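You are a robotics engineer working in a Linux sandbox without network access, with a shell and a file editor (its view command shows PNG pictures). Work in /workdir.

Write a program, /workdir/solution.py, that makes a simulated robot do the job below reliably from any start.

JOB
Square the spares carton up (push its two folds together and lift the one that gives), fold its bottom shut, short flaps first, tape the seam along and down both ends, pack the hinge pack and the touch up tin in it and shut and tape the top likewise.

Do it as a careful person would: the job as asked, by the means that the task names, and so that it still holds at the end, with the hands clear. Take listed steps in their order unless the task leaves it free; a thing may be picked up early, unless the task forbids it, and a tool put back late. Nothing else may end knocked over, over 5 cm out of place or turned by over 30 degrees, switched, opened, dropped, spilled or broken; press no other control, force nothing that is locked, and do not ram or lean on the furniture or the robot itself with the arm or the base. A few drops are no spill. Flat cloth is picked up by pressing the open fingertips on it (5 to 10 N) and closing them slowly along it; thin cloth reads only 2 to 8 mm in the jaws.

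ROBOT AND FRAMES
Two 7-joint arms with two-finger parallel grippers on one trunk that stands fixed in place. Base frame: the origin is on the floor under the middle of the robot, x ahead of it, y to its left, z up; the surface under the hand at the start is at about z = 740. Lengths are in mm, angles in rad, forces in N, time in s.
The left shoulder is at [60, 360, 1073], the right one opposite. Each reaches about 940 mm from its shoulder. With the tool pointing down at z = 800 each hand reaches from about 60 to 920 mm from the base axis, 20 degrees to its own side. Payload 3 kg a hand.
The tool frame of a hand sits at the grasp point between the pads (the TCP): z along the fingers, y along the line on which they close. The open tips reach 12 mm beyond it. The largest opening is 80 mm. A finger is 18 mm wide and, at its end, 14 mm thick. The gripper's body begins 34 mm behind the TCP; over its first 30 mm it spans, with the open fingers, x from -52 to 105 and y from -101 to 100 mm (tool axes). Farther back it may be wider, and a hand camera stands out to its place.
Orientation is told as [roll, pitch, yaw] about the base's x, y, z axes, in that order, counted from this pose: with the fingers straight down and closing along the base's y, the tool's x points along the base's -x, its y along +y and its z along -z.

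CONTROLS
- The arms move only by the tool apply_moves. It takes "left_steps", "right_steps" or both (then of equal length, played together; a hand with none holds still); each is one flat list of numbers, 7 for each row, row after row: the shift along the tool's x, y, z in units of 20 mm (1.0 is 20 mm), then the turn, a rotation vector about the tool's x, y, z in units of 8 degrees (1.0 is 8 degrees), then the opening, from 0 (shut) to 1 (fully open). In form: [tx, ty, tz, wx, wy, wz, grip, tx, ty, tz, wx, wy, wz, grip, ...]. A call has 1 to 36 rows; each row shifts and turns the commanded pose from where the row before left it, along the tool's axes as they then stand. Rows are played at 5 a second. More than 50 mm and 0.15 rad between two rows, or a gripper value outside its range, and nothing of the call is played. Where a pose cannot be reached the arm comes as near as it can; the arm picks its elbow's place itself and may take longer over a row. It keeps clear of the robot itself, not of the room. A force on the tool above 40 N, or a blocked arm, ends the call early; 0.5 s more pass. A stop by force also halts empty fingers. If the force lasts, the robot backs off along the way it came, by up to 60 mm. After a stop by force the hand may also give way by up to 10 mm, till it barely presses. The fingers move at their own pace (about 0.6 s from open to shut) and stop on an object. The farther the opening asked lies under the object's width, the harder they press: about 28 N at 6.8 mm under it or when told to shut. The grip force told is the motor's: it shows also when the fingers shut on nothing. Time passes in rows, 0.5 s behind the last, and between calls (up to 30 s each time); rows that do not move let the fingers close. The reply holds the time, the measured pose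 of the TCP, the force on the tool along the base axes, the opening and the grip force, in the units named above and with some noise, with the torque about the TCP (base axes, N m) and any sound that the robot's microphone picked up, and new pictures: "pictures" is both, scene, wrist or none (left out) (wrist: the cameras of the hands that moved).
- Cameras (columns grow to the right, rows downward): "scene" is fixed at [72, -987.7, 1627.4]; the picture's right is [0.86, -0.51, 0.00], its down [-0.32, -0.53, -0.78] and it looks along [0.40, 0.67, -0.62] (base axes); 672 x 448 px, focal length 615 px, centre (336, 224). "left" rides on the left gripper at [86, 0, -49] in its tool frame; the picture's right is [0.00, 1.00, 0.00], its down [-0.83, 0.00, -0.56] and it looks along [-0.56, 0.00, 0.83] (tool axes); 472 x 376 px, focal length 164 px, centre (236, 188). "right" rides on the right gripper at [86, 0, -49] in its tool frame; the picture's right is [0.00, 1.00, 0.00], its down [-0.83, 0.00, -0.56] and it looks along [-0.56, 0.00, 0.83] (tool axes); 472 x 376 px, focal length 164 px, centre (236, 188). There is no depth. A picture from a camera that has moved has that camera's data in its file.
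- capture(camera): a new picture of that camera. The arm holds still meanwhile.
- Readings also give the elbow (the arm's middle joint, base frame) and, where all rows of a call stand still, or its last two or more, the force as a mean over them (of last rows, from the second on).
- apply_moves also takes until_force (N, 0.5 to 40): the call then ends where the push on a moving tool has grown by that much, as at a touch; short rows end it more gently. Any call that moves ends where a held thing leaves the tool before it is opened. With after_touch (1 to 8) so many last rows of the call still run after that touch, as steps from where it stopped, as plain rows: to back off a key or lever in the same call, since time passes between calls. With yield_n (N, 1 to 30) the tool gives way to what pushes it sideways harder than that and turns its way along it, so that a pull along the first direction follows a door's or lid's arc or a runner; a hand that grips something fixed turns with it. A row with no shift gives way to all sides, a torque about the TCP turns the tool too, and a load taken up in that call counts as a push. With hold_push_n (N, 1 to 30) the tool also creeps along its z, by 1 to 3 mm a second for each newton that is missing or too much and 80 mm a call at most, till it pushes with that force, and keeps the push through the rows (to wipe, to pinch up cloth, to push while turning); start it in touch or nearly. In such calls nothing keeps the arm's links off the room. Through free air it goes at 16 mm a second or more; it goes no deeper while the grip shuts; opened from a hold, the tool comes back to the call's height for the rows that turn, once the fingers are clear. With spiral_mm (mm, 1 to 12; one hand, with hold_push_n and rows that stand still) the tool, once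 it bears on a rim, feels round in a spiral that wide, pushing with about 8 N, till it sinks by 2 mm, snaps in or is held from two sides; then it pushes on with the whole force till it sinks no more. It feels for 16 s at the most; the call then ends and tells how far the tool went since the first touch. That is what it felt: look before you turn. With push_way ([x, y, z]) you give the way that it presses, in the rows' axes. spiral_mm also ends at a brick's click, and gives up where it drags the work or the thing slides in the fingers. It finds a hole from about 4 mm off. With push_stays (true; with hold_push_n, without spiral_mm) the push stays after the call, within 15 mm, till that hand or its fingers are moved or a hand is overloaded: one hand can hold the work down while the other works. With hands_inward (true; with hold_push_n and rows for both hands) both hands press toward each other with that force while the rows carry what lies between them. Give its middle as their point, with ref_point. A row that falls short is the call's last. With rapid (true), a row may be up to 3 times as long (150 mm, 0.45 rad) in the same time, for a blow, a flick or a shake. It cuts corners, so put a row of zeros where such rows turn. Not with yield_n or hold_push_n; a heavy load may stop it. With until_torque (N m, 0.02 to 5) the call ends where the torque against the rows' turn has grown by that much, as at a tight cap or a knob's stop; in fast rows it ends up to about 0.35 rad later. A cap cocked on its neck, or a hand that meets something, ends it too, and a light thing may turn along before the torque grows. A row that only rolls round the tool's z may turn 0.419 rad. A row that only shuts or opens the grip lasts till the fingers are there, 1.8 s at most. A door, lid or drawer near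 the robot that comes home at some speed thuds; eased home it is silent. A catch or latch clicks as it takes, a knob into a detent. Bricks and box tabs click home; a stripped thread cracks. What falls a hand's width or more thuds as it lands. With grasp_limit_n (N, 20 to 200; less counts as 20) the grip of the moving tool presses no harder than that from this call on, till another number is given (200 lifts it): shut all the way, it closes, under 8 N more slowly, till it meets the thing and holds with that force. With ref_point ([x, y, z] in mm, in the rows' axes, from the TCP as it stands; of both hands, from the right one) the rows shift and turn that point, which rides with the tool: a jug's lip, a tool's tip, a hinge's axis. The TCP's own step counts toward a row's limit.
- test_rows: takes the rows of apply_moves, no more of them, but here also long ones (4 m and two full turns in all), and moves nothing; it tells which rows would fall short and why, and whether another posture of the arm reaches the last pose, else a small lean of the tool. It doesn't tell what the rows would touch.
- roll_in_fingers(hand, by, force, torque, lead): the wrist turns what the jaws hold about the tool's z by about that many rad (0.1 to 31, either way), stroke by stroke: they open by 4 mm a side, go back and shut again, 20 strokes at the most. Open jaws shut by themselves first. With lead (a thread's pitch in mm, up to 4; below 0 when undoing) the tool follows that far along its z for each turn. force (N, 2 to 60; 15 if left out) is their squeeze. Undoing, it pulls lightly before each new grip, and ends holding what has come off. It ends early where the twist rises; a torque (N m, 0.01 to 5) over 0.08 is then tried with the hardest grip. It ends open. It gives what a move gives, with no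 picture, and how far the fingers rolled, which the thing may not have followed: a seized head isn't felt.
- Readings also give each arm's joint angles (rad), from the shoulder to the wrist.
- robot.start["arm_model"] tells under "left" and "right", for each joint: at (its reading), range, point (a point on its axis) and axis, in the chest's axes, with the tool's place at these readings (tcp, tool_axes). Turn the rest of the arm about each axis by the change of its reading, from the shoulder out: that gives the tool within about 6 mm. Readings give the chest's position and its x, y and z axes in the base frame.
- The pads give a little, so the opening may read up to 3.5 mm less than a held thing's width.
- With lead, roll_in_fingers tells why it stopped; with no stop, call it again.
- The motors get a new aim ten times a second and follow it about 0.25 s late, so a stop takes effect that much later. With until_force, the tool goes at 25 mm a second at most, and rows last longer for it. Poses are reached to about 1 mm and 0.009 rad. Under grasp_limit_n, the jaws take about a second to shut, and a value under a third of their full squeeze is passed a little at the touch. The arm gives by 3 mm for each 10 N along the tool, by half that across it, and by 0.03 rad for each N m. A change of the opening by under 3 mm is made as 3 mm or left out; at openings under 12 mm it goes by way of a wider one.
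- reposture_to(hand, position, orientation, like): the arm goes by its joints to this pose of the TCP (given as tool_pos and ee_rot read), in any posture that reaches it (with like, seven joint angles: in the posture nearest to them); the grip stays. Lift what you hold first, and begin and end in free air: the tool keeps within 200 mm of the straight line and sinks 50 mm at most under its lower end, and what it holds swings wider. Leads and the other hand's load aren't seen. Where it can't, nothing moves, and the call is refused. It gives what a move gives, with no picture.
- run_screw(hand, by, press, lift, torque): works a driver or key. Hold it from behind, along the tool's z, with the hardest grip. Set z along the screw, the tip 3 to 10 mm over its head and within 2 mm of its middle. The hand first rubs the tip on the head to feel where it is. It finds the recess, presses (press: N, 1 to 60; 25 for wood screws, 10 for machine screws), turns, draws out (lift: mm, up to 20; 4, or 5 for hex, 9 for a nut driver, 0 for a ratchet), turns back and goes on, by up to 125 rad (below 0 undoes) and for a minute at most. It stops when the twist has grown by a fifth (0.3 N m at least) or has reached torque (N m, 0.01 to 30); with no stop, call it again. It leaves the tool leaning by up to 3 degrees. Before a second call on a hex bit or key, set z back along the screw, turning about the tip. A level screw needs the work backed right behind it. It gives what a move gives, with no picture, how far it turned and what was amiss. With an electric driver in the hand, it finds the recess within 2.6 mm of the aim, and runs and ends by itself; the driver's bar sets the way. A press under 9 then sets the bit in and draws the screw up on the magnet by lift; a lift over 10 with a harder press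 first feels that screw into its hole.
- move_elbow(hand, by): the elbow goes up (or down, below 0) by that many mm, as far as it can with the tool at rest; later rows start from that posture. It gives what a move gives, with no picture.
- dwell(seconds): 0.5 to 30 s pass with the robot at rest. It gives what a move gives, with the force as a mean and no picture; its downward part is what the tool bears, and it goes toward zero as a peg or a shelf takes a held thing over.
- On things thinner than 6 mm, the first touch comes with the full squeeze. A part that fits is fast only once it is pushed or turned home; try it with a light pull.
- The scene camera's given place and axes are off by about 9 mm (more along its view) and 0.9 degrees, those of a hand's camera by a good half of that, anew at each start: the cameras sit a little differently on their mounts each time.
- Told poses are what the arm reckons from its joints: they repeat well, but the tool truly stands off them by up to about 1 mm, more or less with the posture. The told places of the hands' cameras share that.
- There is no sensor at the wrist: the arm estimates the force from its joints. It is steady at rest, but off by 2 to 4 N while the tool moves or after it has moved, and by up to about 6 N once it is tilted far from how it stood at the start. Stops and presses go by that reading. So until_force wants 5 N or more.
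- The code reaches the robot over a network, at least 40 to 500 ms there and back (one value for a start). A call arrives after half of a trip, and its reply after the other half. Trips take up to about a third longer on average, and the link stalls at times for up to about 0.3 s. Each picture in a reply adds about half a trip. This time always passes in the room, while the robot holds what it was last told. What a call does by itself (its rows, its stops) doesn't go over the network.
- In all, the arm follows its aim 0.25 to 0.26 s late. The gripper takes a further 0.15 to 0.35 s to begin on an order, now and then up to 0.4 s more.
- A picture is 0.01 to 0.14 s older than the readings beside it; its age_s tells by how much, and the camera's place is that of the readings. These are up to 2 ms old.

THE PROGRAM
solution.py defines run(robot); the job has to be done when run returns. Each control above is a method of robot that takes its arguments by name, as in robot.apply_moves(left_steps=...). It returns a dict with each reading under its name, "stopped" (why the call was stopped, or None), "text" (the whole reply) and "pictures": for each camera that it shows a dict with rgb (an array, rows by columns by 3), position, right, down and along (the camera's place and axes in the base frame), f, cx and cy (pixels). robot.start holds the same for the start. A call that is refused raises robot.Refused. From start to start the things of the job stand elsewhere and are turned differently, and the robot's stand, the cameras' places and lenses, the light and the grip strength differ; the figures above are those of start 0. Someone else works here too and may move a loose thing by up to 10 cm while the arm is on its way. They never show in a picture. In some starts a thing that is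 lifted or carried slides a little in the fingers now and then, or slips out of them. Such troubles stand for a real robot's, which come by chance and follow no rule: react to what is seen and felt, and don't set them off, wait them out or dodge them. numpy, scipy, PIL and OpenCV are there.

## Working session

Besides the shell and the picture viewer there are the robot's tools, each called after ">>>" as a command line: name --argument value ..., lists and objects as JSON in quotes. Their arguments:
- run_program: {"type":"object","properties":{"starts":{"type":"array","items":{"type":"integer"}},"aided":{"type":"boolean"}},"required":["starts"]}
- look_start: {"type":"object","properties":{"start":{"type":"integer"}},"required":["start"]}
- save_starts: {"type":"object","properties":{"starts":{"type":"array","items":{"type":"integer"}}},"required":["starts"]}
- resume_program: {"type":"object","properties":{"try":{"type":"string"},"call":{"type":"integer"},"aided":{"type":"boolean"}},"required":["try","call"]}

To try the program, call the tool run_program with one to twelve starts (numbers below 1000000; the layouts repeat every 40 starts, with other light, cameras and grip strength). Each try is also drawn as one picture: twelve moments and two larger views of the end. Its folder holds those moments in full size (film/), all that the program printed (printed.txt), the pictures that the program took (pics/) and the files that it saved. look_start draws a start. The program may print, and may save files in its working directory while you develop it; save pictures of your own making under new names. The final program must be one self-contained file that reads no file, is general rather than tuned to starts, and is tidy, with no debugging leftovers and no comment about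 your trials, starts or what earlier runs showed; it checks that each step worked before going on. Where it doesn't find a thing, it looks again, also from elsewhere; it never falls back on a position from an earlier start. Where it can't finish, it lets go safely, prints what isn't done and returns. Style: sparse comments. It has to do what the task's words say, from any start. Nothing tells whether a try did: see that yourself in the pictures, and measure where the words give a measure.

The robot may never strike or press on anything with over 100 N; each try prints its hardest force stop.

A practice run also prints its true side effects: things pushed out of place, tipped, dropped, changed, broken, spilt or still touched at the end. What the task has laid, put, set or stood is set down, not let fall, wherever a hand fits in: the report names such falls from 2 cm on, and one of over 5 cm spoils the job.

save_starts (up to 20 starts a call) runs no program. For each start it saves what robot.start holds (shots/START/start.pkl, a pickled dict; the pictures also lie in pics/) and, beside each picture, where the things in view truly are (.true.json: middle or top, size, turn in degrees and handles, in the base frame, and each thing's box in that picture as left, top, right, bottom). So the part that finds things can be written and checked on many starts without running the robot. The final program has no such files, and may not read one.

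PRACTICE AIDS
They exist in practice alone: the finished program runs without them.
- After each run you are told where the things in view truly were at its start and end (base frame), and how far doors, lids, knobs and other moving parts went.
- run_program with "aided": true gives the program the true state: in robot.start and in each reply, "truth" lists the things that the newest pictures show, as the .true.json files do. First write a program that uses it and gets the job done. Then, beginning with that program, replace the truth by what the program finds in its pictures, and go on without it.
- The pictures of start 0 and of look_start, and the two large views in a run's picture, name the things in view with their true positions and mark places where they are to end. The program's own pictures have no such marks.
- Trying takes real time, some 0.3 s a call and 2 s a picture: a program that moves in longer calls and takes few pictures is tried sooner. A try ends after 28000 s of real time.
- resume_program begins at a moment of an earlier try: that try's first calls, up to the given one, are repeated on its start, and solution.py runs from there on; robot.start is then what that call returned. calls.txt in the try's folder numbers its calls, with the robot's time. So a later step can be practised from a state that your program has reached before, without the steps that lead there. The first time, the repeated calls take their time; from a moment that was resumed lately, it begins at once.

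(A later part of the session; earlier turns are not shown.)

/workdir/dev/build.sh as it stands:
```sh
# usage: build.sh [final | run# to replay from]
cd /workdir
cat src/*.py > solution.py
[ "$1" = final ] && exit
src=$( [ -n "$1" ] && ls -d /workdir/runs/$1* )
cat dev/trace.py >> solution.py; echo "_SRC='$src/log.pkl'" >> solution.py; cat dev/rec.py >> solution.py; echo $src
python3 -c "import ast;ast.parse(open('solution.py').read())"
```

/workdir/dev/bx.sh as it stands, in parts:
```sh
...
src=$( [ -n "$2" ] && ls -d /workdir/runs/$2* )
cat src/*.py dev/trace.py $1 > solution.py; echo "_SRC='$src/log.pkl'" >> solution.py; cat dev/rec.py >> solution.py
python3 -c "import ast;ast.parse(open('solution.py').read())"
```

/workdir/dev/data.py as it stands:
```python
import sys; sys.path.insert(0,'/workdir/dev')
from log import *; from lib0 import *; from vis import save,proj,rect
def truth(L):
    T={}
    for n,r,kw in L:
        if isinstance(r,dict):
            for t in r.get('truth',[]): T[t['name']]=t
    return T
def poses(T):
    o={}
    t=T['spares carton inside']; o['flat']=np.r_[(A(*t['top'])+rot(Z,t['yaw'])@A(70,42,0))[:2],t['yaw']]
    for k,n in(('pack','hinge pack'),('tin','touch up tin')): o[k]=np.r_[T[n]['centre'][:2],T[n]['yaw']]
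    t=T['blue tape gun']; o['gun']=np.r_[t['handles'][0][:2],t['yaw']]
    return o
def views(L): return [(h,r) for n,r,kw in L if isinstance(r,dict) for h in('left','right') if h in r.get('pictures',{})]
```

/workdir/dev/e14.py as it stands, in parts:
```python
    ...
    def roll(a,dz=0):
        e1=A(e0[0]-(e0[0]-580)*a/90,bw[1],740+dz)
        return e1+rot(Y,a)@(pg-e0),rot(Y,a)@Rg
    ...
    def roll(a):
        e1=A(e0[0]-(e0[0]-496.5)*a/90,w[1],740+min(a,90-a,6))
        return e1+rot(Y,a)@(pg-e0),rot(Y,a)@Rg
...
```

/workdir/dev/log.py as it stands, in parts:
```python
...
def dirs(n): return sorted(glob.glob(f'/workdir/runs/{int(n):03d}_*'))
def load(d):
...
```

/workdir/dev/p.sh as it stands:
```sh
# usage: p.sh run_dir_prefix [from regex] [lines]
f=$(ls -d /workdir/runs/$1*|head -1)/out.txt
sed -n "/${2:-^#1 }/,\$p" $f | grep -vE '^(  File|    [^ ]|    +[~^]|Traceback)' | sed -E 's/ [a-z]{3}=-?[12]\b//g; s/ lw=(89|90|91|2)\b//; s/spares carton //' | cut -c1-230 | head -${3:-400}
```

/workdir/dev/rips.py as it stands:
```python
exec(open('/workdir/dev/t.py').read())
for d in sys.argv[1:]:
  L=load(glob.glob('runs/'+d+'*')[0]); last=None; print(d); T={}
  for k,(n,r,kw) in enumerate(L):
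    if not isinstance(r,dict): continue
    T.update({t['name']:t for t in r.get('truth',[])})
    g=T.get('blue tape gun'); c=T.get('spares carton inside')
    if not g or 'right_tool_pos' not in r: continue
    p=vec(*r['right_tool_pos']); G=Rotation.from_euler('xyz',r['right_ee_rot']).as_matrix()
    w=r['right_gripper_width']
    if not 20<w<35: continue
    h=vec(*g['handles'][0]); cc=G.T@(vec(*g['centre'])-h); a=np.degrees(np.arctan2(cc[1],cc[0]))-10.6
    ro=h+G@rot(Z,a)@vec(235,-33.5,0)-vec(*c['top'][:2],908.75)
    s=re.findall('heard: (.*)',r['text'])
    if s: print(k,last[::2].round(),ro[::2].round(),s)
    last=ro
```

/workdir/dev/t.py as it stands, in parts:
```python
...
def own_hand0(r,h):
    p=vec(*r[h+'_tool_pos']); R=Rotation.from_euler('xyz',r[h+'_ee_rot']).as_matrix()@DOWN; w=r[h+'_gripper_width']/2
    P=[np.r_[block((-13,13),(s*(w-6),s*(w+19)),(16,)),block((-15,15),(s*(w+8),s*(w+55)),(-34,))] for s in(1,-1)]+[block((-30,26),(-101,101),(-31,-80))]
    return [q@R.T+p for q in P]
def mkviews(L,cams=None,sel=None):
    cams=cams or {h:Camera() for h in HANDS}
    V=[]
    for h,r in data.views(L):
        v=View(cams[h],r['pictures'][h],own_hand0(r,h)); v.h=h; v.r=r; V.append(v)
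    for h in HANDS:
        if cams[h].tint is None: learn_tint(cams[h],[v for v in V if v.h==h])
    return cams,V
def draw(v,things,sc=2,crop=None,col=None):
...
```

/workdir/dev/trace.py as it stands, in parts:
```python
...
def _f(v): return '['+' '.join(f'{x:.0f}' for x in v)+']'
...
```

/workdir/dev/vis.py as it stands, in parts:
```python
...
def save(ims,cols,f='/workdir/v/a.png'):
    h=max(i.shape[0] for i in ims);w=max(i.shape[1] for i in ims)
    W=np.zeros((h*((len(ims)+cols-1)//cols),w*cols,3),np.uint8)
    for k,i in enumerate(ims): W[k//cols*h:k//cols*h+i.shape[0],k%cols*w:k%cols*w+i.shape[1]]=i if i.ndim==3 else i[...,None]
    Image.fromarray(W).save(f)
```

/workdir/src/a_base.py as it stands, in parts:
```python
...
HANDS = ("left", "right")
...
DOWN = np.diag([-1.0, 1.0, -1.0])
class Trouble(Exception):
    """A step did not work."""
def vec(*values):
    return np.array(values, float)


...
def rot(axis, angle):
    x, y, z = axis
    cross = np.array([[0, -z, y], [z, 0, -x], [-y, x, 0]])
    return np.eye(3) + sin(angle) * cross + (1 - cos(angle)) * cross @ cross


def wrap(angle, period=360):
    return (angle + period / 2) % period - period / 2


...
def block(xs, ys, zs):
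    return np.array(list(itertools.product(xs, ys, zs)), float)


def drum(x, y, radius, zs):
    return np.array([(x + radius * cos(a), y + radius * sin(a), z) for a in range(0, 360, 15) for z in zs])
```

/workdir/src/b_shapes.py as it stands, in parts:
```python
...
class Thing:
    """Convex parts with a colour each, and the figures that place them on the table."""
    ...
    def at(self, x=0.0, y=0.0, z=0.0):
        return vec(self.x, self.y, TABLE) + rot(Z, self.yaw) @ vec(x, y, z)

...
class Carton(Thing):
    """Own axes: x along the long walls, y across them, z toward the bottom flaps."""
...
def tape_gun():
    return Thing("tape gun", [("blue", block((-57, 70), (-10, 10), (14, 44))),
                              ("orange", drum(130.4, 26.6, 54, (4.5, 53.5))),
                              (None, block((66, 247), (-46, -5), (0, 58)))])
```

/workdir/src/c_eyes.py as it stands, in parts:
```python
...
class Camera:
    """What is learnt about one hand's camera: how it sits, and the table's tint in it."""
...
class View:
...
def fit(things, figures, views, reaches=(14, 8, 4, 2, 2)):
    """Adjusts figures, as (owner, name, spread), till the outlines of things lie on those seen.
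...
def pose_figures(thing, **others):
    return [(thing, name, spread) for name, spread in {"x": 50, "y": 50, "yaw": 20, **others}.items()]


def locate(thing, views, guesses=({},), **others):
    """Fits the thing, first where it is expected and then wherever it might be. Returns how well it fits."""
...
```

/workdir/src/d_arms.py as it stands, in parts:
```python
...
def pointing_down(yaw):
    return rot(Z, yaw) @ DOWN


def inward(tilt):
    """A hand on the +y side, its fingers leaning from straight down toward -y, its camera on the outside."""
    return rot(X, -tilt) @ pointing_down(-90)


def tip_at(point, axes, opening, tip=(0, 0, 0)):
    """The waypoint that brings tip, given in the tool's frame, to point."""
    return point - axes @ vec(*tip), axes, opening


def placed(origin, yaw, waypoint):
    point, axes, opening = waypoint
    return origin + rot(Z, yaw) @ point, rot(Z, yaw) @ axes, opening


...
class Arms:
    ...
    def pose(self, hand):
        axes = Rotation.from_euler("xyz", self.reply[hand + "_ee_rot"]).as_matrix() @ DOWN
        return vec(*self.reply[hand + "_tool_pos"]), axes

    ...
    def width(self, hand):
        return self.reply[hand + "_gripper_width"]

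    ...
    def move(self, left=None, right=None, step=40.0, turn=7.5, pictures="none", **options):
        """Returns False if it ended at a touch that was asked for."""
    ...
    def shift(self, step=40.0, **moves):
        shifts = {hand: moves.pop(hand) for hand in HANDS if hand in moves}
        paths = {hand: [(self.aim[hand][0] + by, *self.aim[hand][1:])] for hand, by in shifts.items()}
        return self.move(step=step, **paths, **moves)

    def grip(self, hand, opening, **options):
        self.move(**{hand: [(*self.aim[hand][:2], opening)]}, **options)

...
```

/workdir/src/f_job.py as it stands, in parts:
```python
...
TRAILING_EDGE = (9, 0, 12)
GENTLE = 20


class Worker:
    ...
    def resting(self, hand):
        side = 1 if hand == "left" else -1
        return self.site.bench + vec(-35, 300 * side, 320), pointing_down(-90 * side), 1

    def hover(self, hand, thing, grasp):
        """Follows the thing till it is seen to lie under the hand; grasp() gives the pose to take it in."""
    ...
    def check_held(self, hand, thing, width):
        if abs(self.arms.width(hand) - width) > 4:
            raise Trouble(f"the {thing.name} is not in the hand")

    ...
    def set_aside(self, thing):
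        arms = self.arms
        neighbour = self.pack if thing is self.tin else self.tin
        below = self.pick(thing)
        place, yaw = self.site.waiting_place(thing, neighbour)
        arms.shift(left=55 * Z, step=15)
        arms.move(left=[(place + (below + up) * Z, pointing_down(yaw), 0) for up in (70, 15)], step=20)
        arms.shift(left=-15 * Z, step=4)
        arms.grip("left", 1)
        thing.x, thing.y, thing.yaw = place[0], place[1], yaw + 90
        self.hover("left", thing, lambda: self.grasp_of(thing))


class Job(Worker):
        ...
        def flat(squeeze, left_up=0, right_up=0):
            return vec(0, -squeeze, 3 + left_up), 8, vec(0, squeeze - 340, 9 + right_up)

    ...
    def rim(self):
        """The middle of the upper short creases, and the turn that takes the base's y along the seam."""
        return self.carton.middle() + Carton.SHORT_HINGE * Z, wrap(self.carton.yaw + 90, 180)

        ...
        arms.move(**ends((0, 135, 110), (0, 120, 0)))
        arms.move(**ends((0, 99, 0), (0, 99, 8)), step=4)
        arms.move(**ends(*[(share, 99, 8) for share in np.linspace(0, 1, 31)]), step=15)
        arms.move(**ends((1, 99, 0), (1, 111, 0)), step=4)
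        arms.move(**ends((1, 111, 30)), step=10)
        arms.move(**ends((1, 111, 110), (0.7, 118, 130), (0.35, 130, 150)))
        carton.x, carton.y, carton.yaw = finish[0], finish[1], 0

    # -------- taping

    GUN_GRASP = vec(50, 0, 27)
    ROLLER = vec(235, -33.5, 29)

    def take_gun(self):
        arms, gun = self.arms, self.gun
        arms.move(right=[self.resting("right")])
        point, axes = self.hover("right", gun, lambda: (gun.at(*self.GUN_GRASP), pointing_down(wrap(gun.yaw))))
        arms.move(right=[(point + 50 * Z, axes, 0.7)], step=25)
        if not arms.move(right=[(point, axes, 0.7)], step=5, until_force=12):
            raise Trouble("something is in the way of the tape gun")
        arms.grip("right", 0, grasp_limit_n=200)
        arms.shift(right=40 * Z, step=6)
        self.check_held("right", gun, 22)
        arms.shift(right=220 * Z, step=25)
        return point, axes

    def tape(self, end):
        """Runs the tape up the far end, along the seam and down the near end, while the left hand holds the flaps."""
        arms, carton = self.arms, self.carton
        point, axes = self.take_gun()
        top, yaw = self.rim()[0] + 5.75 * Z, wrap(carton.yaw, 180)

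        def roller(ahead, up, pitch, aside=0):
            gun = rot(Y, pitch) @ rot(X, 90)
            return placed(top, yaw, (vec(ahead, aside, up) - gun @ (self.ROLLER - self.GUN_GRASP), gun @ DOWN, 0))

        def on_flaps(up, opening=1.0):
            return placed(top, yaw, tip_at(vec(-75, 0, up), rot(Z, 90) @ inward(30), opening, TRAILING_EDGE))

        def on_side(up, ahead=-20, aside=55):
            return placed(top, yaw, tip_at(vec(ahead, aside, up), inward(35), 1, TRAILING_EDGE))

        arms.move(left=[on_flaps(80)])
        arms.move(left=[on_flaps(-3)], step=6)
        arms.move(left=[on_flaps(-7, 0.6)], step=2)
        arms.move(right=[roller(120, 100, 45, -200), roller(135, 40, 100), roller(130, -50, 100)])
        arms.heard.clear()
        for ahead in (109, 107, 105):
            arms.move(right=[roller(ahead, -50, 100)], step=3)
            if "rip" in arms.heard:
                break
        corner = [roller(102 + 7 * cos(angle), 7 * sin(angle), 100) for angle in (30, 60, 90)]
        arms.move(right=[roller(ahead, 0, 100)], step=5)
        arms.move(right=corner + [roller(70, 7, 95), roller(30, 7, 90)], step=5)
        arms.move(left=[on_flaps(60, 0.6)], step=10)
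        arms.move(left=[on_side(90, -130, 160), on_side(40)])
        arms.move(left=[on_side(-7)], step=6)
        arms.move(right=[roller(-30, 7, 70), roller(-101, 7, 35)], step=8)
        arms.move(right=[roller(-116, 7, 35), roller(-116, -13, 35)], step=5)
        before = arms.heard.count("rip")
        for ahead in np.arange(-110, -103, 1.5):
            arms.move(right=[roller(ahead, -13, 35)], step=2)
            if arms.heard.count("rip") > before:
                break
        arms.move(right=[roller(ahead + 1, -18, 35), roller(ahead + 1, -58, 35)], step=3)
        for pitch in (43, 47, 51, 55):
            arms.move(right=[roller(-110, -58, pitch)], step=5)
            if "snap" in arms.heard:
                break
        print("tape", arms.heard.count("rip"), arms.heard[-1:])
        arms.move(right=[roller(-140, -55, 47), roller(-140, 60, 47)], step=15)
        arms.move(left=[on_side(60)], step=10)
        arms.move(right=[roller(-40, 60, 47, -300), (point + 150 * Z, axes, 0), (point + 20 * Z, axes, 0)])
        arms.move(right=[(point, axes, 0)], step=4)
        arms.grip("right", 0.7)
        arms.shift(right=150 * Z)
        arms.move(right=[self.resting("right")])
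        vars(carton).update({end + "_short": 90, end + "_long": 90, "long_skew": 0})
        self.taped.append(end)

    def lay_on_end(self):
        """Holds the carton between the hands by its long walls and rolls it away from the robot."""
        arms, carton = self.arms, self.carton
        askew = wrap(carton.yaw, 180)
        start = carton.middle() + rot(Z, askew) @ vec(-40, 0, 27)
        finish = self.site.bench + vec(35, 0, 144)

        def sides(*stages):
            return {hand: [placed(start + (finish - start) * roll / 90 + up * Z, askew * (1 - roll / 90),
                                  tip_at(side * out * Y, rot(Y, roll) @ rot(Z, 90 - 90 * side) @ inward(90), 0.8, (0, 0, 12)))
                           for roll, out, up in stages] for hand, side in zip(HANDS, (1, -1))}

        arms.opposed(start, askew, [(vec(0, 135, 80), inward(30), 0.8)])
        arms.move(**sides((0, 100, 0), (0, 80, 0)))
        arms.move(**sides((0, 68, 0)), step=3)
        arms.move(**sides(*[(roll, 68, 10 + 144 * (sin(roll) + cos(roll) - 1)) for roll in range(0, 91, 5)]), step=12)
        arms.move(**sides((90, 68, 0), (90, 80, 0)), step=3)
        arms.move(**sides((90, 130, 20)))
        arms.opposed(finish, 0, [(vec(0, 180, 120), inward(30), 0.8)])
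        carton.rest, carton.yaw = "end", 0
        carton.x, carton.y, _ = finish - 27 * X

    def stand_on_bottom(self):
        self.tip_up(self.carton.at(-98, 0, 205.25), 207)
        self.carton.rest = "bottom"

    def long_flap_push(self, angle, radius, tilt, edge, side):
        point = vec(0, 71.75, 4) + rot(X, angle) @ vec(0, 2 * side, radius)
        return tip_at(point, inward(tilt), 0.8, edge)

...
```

>>> resume_program --try "043_start40" --call 99 --aided true

```text
start 40: the program ran to its end; ended at 408 s after 133 calls; force stops 0; side effects: spares gun is still touched; picture: runs/045_start40/film.png
truly, at the start (base frame, mm): spares carton middle [704.0, -206.0, 742.0], turned -100.0 degrees; hinge pack middle [542.0, 132.0, 760.0], turned 125.0 degrees; spares carton inside top [663.0, -199.0, 813.0], turned -100.0 degrees; touch up tin middle [648.0, 19.0, 769.0], turned -95.0 degrees; circuit breaker middle [635.0, 325.0, 778.0], turned -90.0 degrees; circuit breaker middle [635.0, 375.0, 778.0], turned -90.0 degrees; circuit breaker middle [765.0, 340.0, 778.0], turned -90.0 degrees; thumb screw middle [535.0, 410.0, 758.0], turned -90.0 degrees; fault current switch middle [635.0, 440.0, 778.0], turned -90.0 degrees; circuit breaker middle [765.0, 390.0, 778.0], turned -90.0 degrees; spares carton back bottom flap middle [597.0, -329.0, 751.0], turned to 0.0 degrees (shut 90.0, open 0.0); circuit breaker middle [765.0, 440.0, 778.0], turned -90.0 degrees; spares carton back wall middle [680.0, -344.0, 751.0], turned to 178.0 degrees (shut 90.0, open 0.0); spares carton front bottom flap middle [622.0, -192.0, 742.0], turned to 0.0 degrees (shut 90.0, open 0.0); spares carton left bottom flap middle [631.0, -163.0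, 748.0], turned to 0.0 degrees (shut 90.0, open 0.0); spares carton back top flap middle [762.0, -359.0, 751.0], turned to 0.0 degrees (shut 90.0, open 0.0)
truly, at the end (base frame, mm): spares carton middle [596.0, -102.0, 859.0], turned 0.0 degrees; hinge pack middle [524.0, 266.0, 760.0], turned -90.0 degrees; spares carton inside top [595.0, -30.0, 901.0], turned 0.0 degrees; touch up tin middle [746.0, 222.0, 769.0], turned -160.0 degrees; blue tape gun middle [502.0, -331.0, 1098.0], turned 0.0 degrees; spares carton right bottom flap middle [662.0, -30.0, 903.0], turned to 89.9 degrees (shut 90.0, open 0.0); spares carton right wall middle [697.0, -29.0, 859.0], turned to 89.7 degrees (shut 90.0, open 0.0); spares carton back bottom flap middle [596.0, 6.0, 907.0], turned to 90.3 degrees (shut 90.0, open 0.0); spares carton front bottom flap middle [596.0, -66.0, 907.0], turned to 90.3 degrees (shut 90.0, open 0.0); spares carton back wall middle [595.0, 42.0, 859.0], turned to 90.3 degrees (shut 90.0, open 0.0); spares carton left bottom flap middle [529.0, -31.0, 903.0], turned to 89.9 degrees (shut 90.0, open 0.0); spares carton right top flap middle [697.0, -30.0, 779.0], turned to -0.0 degrees (shut 90.0, open 0.0); spares carton left wall middle [494.0, -31.0, 859.0], turned to 89.7 degrees (shut 90.0, open 0.0); spares carton front top flap middle [596.0, -101.0, 775.0], turned to 1.5 degrees (shut 90.0, open 0.0); spares carton left top flap middle [494.0, -31.0, 779.0], turned to 0.0 degrees (shut 90.0, open 0.0); spares carton leaflet middle [989.0, -221.0, 873.0], turned -95.0 degrees
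truly, parts that move: spares carton back bottom flap turns from 90 (shut) to 0 (open) degrees: 0 at the start, 0 to 90.3 on the way, 90.3 at the end; spares carton back wall turns from 90 (shut) to 0 (open) degrees: 178 at the start, 90.2 to 178 on the way, 90.3 at the end; spares carton front bottom flap turns from 90 (shut) to 0 (open) degrees: 0 at the start, 0 to 90.3 on the way, 90.3 at the end; spares carton left bottom flap turns from 90 (shut) to 0 (open) degrees: 0 at the start, 0 to 90 on the way, 89.9 at the end; spares carton back top flap turns from 90 (shut) to 0 (open) degrees: 0 at the start, -0.2 to 0.6 on the way, 0.4 at the end; spares carton left wall turns from 90 (shut) to 0 (open) degrees: 89.8 at the start, 89.7 to 89.8 on the way, 89.7 at the end; spares carton right bottom flap turns from 90 (shut) to 0 (open) degrees: 90 at the start, 89.9 to 90 on the way, 89.9 at the end; spares carton left top flap turns from 90 (shut) to 0 (open) degrees: 0 at the start, 0 to 0 on the way, 0 at the end
CRASH
```

```bash
cd /workdir; python3 dev/rips.py 045 | tr '\n' ';' | tr -s ' '; sh dev/p.sh 045 '^#100' 380 | sed -E 's/ (bbf|fbf|lbf|rbf)=(90|40|86)//g; s/mv:[0-9]+ t[0-9]+ L[^F]*//; s/ +GUN grip at.*pry/ pry/; s/ T \[.*//' | tr -d '\n' | sed 's/#/\n#/g' | tr -s ' ' | awk 'NR%6==0 || /reach|Trouble/'; cat > dev/last.py <<'E'
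exec(open('/workdir/dev/t.py').read())
L=load(glob.glob('runs/'+sys.argv[1]+'*')[0]); n=int(sys.argv[2]); cams=sys.argv[3:] or HANDS
ims=[r['pictures'][h]['rgb'][::-1,::-1] for _,r,_ in L if isinstance(r,dict) for h in cams if h in r.get('pictures',{})]
save(ims[-n:],3)
E
python3 dev/last.py 045 3
```

```text
045;107 [114. -52.] [116. -50.] ['rip'];111 [116. -40.] [113. -37.] ['rip'];117 [113. -21.] [113. -18.] ['rip'];128 [106. 7.] [105. 7.] ['rip'];153 [82. 11.] [78. 11.] ['rip'];158 [67. 11.] [64. 11.] ['rip'];164 [50. 12.] [44. 11.] ['rip'];168 [37. 12.] [32. 12.] ['rip'];174 [17. 11.] [13. 11.] ['rip'];178 [ 3. 12.] [-1. 12.] ['rip'];184 [-17. 11.] [-21. 11.] ['rip'];189 [-34. 11.] [-40. 11.] ['rip'];193 [-50. 11.] [-52. 11.] ['rip'];198 [-68. 11.] [-116. -5.] ['rip'];199 [-116. -5.] [-116. -19.] ['rip'];200 [-116. -19.] [-116. -21.] ['rip'];207 [-115. -39.] [-117. -44.] ['rip'];227 [-138. -70.] [-150. 46.] ['snap'];#104 F[-2 0 18] w49.6 R[777 -30 1016] F[5 1 -5] w25.6 pry 10.7 droop 0.1
#110 F[-2 1 18] R[777 -30 1034] F[5 -0 -5] w25.8 pry 10.7 droop 0.1
#116 F[-1 0 17] R[776 -30 1053] F[6 -1 -6] w25.8 pry 10.0 droop 0.0
#122 F[-2 1 18] R[777 -30 1071] F[4 -1 -4] w25.8 pry 10.8 droop 0.1
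#128 F[-3 1 19] R[704 -30 1097] F[5 -0 -2] w22.1 heard: rip pry -0.2 droop 0.2
#134 F[-2 0 18] R[686 -30 1097] F[5 -1 -2] w23.8 pry 5.4 droop 0.7
#140 F[-2 0 18] R[668 -30 1098] F[5 -1 -1] w25.6 pry 10.3 droop 0.8
#146 F[-1 0 17] R[649 -30 1099] F[2 -0 5] w27.0 pry 12.7 droop -0.0
#152 tape:1173 t322 L[574 24 924] F[-9 1 18] 
#158 F[-8 0 18] R[622 -29 1099] F[3 -1 5] w26.8 heard: rip pry 12.6 droop 0.6
#164 F[-8 0 18] R[602 -29 1099] F[2 -0 5] w26.8 heard: rip pry 12.6 droop 0.5
#170 F[-8 0 18] R[579 -30 1098] F[2 0 3] w26.7 pry 13.0 droop 0.3
#176 F[-8 0 18] R[555 -30 1098] F[2 -1 3] w26.6 pry 11.9 droop 0.6
#182 F[-8 0 18] R[532 -31 1096] F[2 -0 2] w26.2 pry 11.5 droop 0.2
#188 F[-9 0 19] R[509 -30 1095] F[2 -1 1] w25.9 pry 10.9 droop -0.2
#194 F[-6 -0 18] R[485 -30 1095] F[3 -0 3] w25.3 pry 8.9 droop -0.1
#200 F[-6 -0 18] R[334 -31 996] F[-3 -1 -4] w24.0 heard: rip pry -7.0 droop -0.5
#206 F[-6 -0 18] R[334 -31 978] F[-3 0 -5] w24.1 pry -7.0 droop -0.5
#212 F[-5 -1 17] R[334 -31 959] F[-2 0 -4] w24.1 pry -7.7 droop -0.6
#218 F[-6 -0 18] R[335 -31 942] F[-2 -1 -4] w24.1 pry -7.4 droop -0.6
#224 F[-6 -0 18] R[392 -31 1000] F[2 0 -6] w24.3 pry -8.5 droop -0.5
#230 tape:1183 t401 L[534 -31 1019] F[-1 0 1] 
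```

View /workdir/v/a.png

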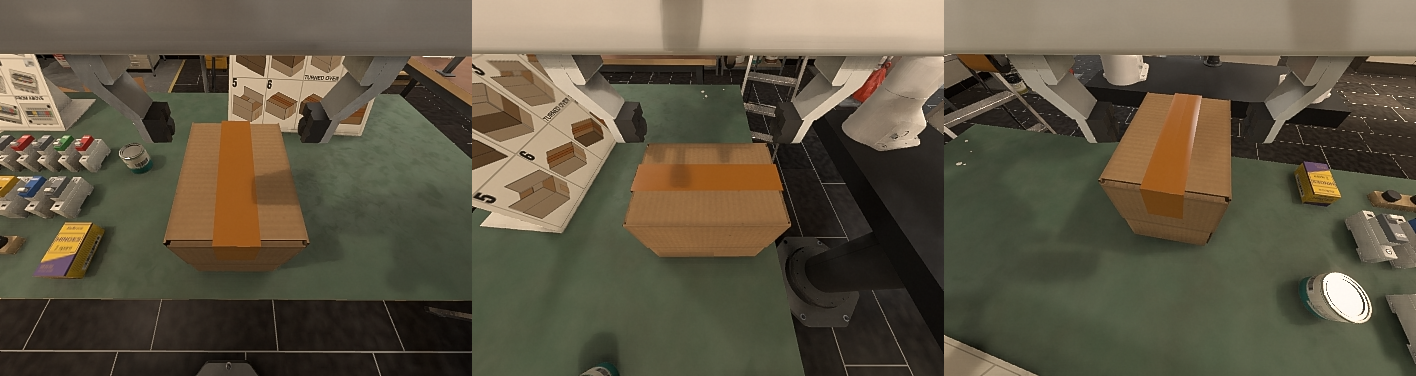

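```bash
cd /workdir
cat > /tmp/a.py <<'E'
exec(open('/workdir/dev/t.py').read())
L=load('runs/043_start40')
save([L[94][1]['pictures']['right']['rgb'][::-1,::-1],L[99][1]['pictures']['right']['rgb'][::-1,::-1],L[122][1]['pictures']['right']['rgb'][::-1,::-1],L[99][1]['pictures']['left']['rgb'][::-1,::-1],cv2.resize(L[99][1]['pictures']['scene']['rgb'][20:320,150:527],(472,376)),cv2.resize(L[94][1]['pictures']['scene']['rgb'][80:380,250:627],(472,376))],3)
E
python3 /tmp/a.py
```

```text
(no output)
```

View /workdir/v/a.png

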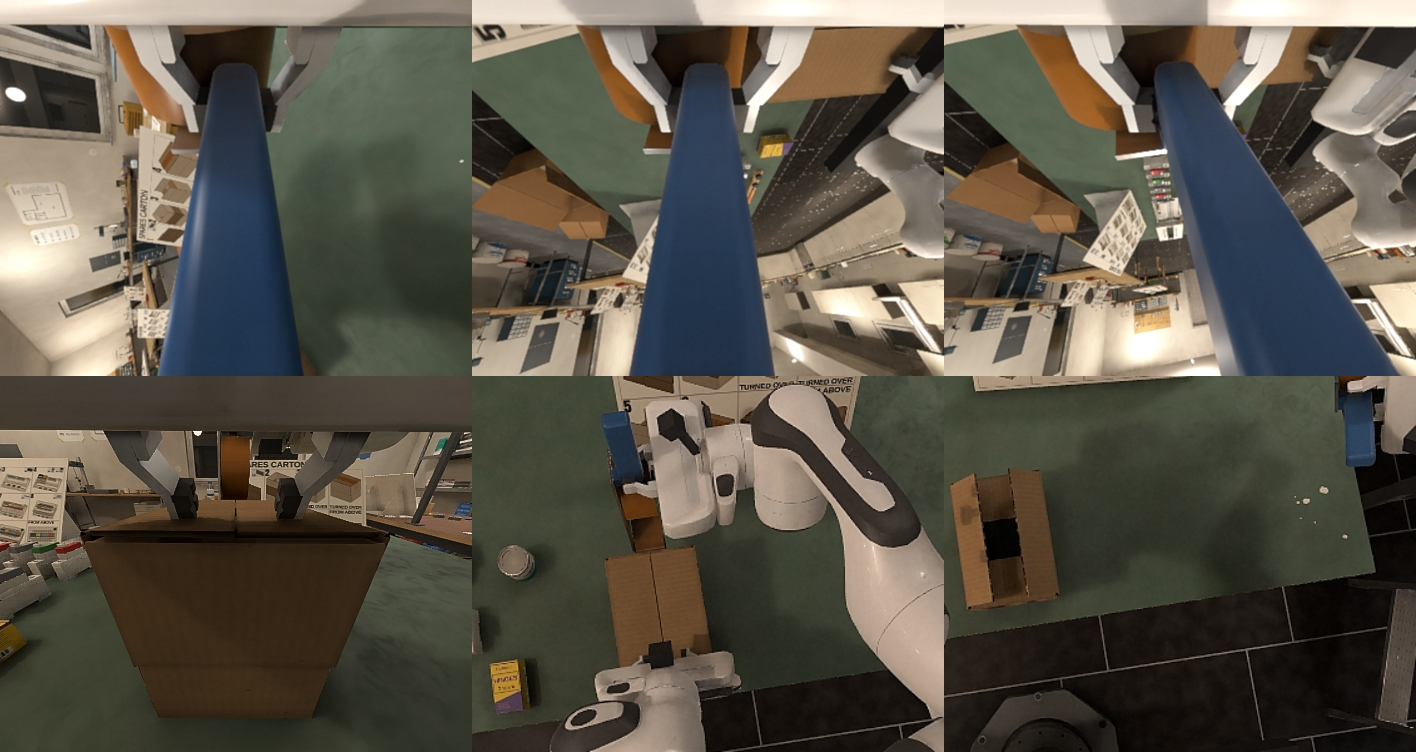

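```bash
cd /workdir; python3 - <<'E'
s=open('src/f_job.py').read()
a=s.index("    # -------- taping"); b=s.index("    def lay_on_end")
s=s[:a]+'''    # -------- taping

    def gun_raised(self, share, up=0.0, opening=0.0):
        """Turns the gun toward upright on its nose, which would droop in the fingers if lifted flat."""
        turn = rot(Z, wrap(self.gun.yaw) * (1 - share) - 25 * share) @ rot(Y, 25 * share) @ rot(X, 60 * share)
        nose = self.gun.at(*ROLLER[:2], up + 12 * np.hypot(*turn[2, :2]))
        return nose + turn @ (self.gun_grasp - ROLLER * (1, 1, 0)), turn @ DOWN, opening

    def take_gun(self):
        arms, gun = self.arms, self.gun
        arms.move(right=[self.resting("right")])
        self.hover("right", gun, lambda: (gun.at(90, 0, 45), pointing_down(wrap(gun.yaw))))
        self.gun_grasp = vec(60, 0, 28)
        arms.move(right=[self.gun_raised(0, 50, 0.6)], step=25)
        if not arms.move(right=[self.gun_raised(0, 0, 0.6)], step=5, until_force=12):
            raise Trouble("something is in the way of the tape gun")
        arms.grip("right", 0, grasp_limit_n=200, pictures="wrist")
        self.check_held("right", gun, 22)
        self.gun_grasp = rot(Z, -gun.yaw) @ (arms.pose("right")[0] - gun.at()) * (1, 0, 1)
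        self.gun_width = arms.width("right")
        arms.move(right=[self.gun_raised(share) for share in np.linspace(0.07, 1, 14)])
        self.check_held("right", gun, 22)
        arms.shift(right=170 * Z, step=20)
        self.check_held("right", gun, 22)

    def put_gun_back(self):
        arms = self.arms
        arms.move(right=[self.gun_raised(1, 170), self.gun_raised(1, 25)], step=30)
        arms.move(right=[self.gun_raised(share, 1) for share in np.linspace(1, 0, 15) ** 1.5], step=10)
        arms.grip("right", 0.6)
        arms.shift(right=130 * Z, step=25)

    def tape(self, end):
        """Runs the tape up the far end, along the seam and down the near end, while the left hand holds the flaps."""
        arms, carton = self.arms, self.carton
        self.take_gun()
        top, yaw = self.rim()[0] + 5.75 * Z, wrap(carton.yaw, 180)

        def roller(point, pitch, outward=Z, press=0.0):
            """A load on the roller pries the fingers apart and turns the gun in them; the wrist makes up for that."""
            gun = rot(Y, pitch) @ rot(X, 90)
            arm = gun @ (ROLLER - self.gun_grasp)
            lever = np.cross(arm, outward)[1]
            pried = np.sign(lever) * np.interp(arms.width("right") - self.gun_width, (0.1, 0.3, 4, 10), (0, 1.8, 12, 23))
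            point = point - outward * (press - np.radians(pried) * lever)
            return placed(top, yaw, (point - arm, rot(Y, -pried) @ gun @ DOWN, 0))

        def lay(points, pitch, outward, press, more):
            """Presses harder wherever no tape is heard to come off the roll."""
            missed = 0
            for point in points:
                arms.heard.clear()
                for harder in press + more * np.arange(6 if outward is Z else 14):
                    arms.move(right=[roller(point, pitch, outward, harder)], step=5)
                    if "rip" in arms.heard:
                        press = harder + more * (harder > press)
                        break
                else:
                    missed += 1
            print("laid", missed, press)
            return press

        def on_flaps(up, opening=1.0):
            return placed(top, yaw, tip_at(vec(-75, 0, up), rot(Z, 90) @ inward(30), opening, TRAILING_EDGE))

        def on_side(up, ahead=-20, aside=55):
            return placed(top, yaw, tip_at(vec(ahead, aside, up), inward(35), 1, TRAILING_EDGE))

        arms.move(left=[on_flaps(80)])
        arms.move(left=[on_flaps(-3)], step=6)
        arms.move(left=[on_flaps(-7, 0.6)], step=2)
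        arms.move(right=[roller(vec(120, -200, 90), 60), roller(vec(135, 0, 40), 100), roller(vec(128, 0, -46), 100)], pictures="wrist")
        press = lay([vec(115, 0, up) for up in (-46, -30, -10)], 100, X, 6, 4)
        arms.move(right=[roller(vec(115, 0, -10), 100, X, 0)], step=5)
        arms.move(right=[roller(vec(119, 0, 8), 100), roller(vec(110, 0, 19), 92), roller(vec(90, 0, 19), 86)], step=8)
        press = lay([vec(ahead, 0, 14) for ahead in (90, 75, 58, 42, 25)], 86, Z, 4, 1.2)
        arms.move(left=[on_flaps(60, 0.6)], step=10)
        arms.move(left=[on_side(90, -130, 160), on_side(40)])
        arms.move(left=[on_side(-7)], step=6)
        lay([vec(ahead, 0, 14) for ahead in (8, -8, -25, -42, -58, -75, -91)], 84, Z, press, 1.2)
        arms.move(right=[roller(vec(-95, 0, 19), 80), roller(vec(-120, 0, 17), 50), roller(vec(-121, 0, -10), 20)], step=12)
        press = lay([vec(-115, 0, up) for up in (-10, -30, -47)], 20, -X, 3, 1.5)
        for pitch in (20, *range(44, 65, 3)):
            arms.move(right=[roller(vec(-115, 0, -58), pitch, -X, press - 2)], step=6)
            if "snap" in arms.heard:
                break
        arms.move(right=[roller(vec(-145, 0, -55), 47), roller(vec(-145, 0, 60), 47)], step=15)
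        arms.move(left=[on_side(60)], step=10)
        arms.move(right=[roller(vec(-40, -300, 60), 47)], pictures="wrist")
        self.put_gun_back()
        vars(carton).update({end + "_short": 90, end + "_long": 90, "long_skew": 0})
        self.taped.append(end)

'''+s[b:]
s=s.replace("GENTLE = 20\n","GENTLE = 20\nROLLER = vec(235, -33.5, 29)\n")
s=s.replace('''        arms.shift(left=-15 * Z, step=4)
        arms.grip("left", 1)''','''        arms.shift(left=-15 * Z, step=2, until_force=6)
        arms.grip("left", 1)''')
open('src/f_job.py','w').write(s)
t=open('dev/trace.py').read()
t=t.replace('''            odd=[''','''            for h,nm in(('right','blue tape gun'),('left','hinge pack'),('left','touch up tin')):
                g=T.get(nm)
                if g and r.get(h+'_grasp_force',0)>3 and r[h+'_gripper_width']>15:
                    p=vec(*r[h+'_tool_pos']); G=Rotation.from_euler('xyz',r[h+'_ee_rot']).as_matrix(); c=vec(*g['centre']); q=vec(*g.get('handles',[c])[0])
                    if np.linalg.norm(q-p)<90:
                        o+=' in'+_f(G.T@(p-q)); c=G.T@(c-q)
                        o+=' p%.0f d%.0f'%(np.degrees(np.arctan2(c[1],c[0]))-10.6,-np.degrees(np.arctan2(c[2],c[0]))) if h=='right' else f" t{g.get('tilt')}"
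            odd=[''')
open('dev/trace.py','w').write(t)
E
sh dev/p.sh 041_start61 '^#5 ' 24; cat > /tmp/a.py <<'E'
exec(open('/workdir/dev/t.py').read())
import pickle
def sees(d):
    o=[]
    with open(d+'/see.pkl','rb') as f:
        while True:
            try: o.append(pickle.load(f))
            except EOFError: return o
d='runs/041_start40'; L=load(d); s=[s for s in sees(d) if s['n']==86][0]
c=Camera(); vars(c).update(s['cams'][0]); r=L[86][1]; v=View(c,r['pictures']['right'],own_hand0(r,'right')); g=tape_gun(); vars(g).update(s['after'])
save([draw(v,[g],3,(450,800)),draw(v,[g],3,(450,800),'orange'),draw(v,[g],3,(450,800),'blue')],3)
E
python3 /tmp/a.py
```

```text
#5 survey:602 t15 L[650 379 1059] F[1 0 -1] R[651 -380 1060] F[-1 1 -1] 
   SEE hinge pack q0.87 [547.6 226.   51.5] {} err [-0.4 -0.   0.5]
   SEE touch up tin q0.88 [560.4  56.6   1.8] {} err [ 0.4 -0.4 -2.2]
   SEE tape gun q0.85 [ 553.3 -327.8   10.8] {} err [1.3 0.2 0.8]
#6 pick:669 t20 L[561 56 1060] F[-1 0 1] R[561 -279 1060] F[-0 -1 -1] 
#7 hover:647 t22 L[560 56 921] F[-0 1 -1] 
   SEE touch up tin q0.89 [560.1  56.8   5.4] {} err [ 0.1 -0.2  1.4]
#8 pick:671 t23 L[561 56 831] F[2 1 2] 
#9 pick:672 t26 L[560 56 792] F[0 1 1] 
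#10 pick:674 t28 L[560 57 792] F[1 0 1] w55.2 
#11 pick:676 t29 L[560 56 806] F[1 2 -3] w55.2 
#12 set_aside:685 t31 L[560 56 861] F[-1 4 -2] w55.2 
#13 set_aside:686 t35 L[536 375 807] F[-0 -1 -2] w55.2 
#14 set_aside:687 t37 L[536 374 792] F[1 1 -1] w55.2 stopped in row 4 (left hand): the force on the tool passed its limit at 40 N (the readings are from after the stop); the commanded pose is now the measured one
set_aside: stopped in row 4 (left hand): the force on the tool passed its limit at 40 N (the readings are from after the stop); the commanded pose is now the measured one
<run_path>.Trouble: stopped in row 4 (left hand): the force on the tool passed its limit at 40 N (the readings are from after the stop); the commanded pose is now the measured one
```

View /workdir/v/a.png

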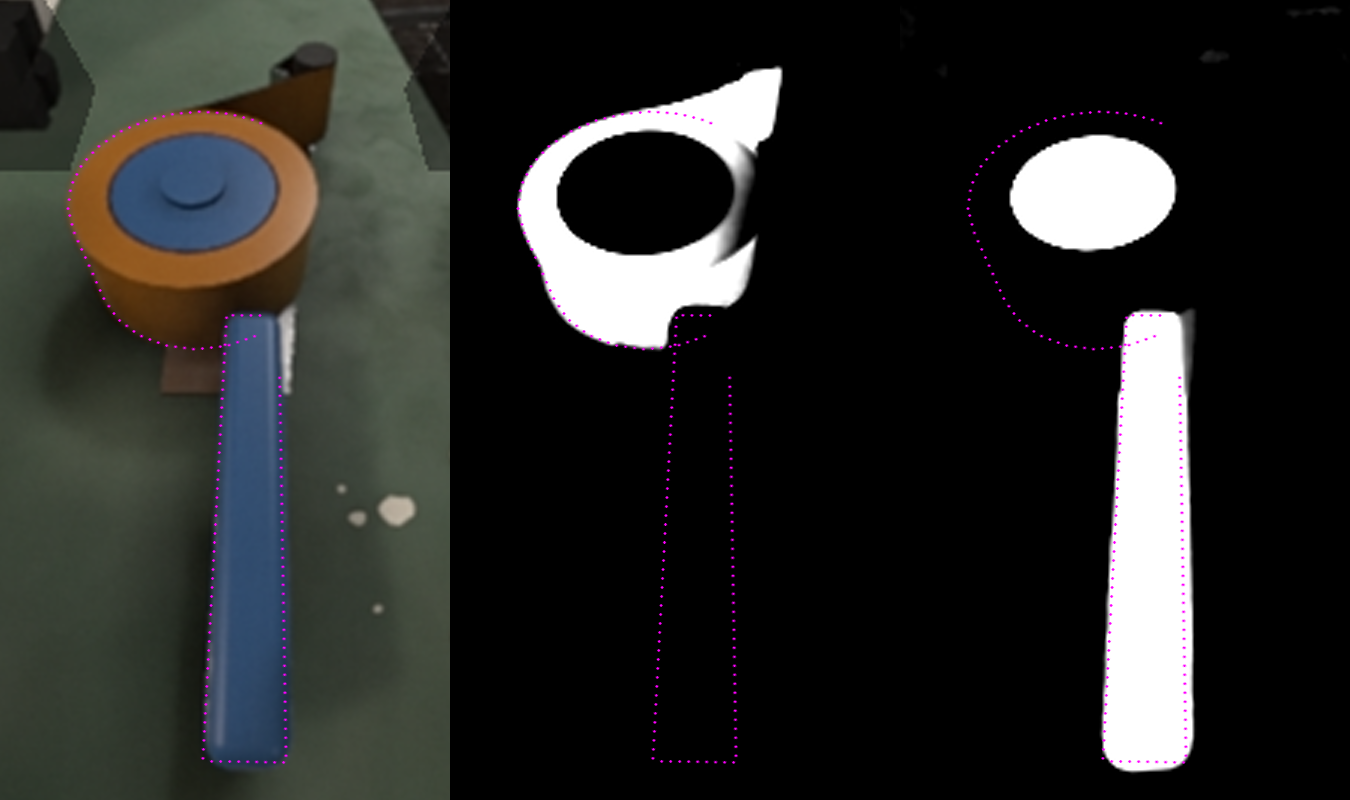

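```bash
cd /workdir; cat >> dev/t.py <<'E'
import pickle
def sees(d):
    o=[]
    with open(d+'/see.pkl','rb') as f:
        while True:
            try: o.append(pickle.load(f))
            except EOFError: return o
def seeviews(L,s):
    r=L[s['n']][1]; V=[]
    for h,cv in zip([h for h in HANDS if h in r['pictures']],s['cams']):
        c=Camera(); vars(c).update(cv); V.append(View(c,r['pictures'][h],own_hand0(r,h)))
    return V
E
python3 - <<'E'
s=open('src/b_shapes.py').read()
a=s.index('    return Thing("tape gun"')
s=s[:a]+'''    nose = np.r_[drum(235, -33.5, 12, (0, 58)), block((168, 174), (60, 66), (0, 54)), block((50, 130), (-30, -16), [0])]
    return Thing("tape gun", [("blue", block((-59, 71), (-10.8, 10.8), (15, 43))),
                              ("blue", drum(130.4, 26.6, 38, (53.5, 54.5))),
                              ("orange", drum(130.4, 26.6, 54, (4.5, 53.5))), (None, nose)])


'''
open('src/b_shapes.py','w').write(s)
E
cat > /tmp/a.py <<'E'
exec(open('/workdir/dev/t.py').read())
d='runs/041_start40'; L=load(d); s=[s for s in sees(d) if s['n']==86][0]
V=seeviews(L,s); g=tape_gun(); g.x,g.y,g.yaw=[s['after'][k] for k in('x','y','yaw')]
print(locate(g,V),g.x,g.y,g.yaw); save([draw(V[0],[g],2,(350,560))],1)
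for d in dirs('039') if callable(dirs) else dirs:
    L=load(d); P=poses(truth(L)); cams,V=mkviews(L)
    c=Carton(); c.x,c.y,c.yaw=P['flat']; mounts=[(cam,n,sp) for cam in cams.values() for n,sp in Camera.SPREAD.items()]
    fit([c],pose_figures(c)+mounts,V); g=tape_gun(); q=locate(g,V); print(d[-2:],round(q,2),vec(g.x,g.y,g.yaw)-P['gun'],end=' | ')
E
python3 /tmp/a.py; sh dev/build.sh
```

```text
0.8181818181818182 604.4188960091857 -541.1207788083045 -9.241623912522146
35 0.05 [-611.  557.   -8.] | 40 0.02 [-604.  539.    9.] | 43 0.83 [-0.99  0.4  -0.29] | 47 0.8 [ 1.33 -0.72  0.26] | 56 0.84 [1.42 2.16 0.2 ] | 58 0.88 [1.99 1.52 0.72] | 61 0.76 [1.24 1.   0.44] | 71 0.0 [-570.  579.  -10.] | 72 0.87 [-1.39  0.72 -0.66] | 73 0.84 [ 0.73 -0.48 -0.27] | 74 0.04 [-621.  571.   -7.] | 78 0.81 [-1.68 -0.25 -0.32] | 
```

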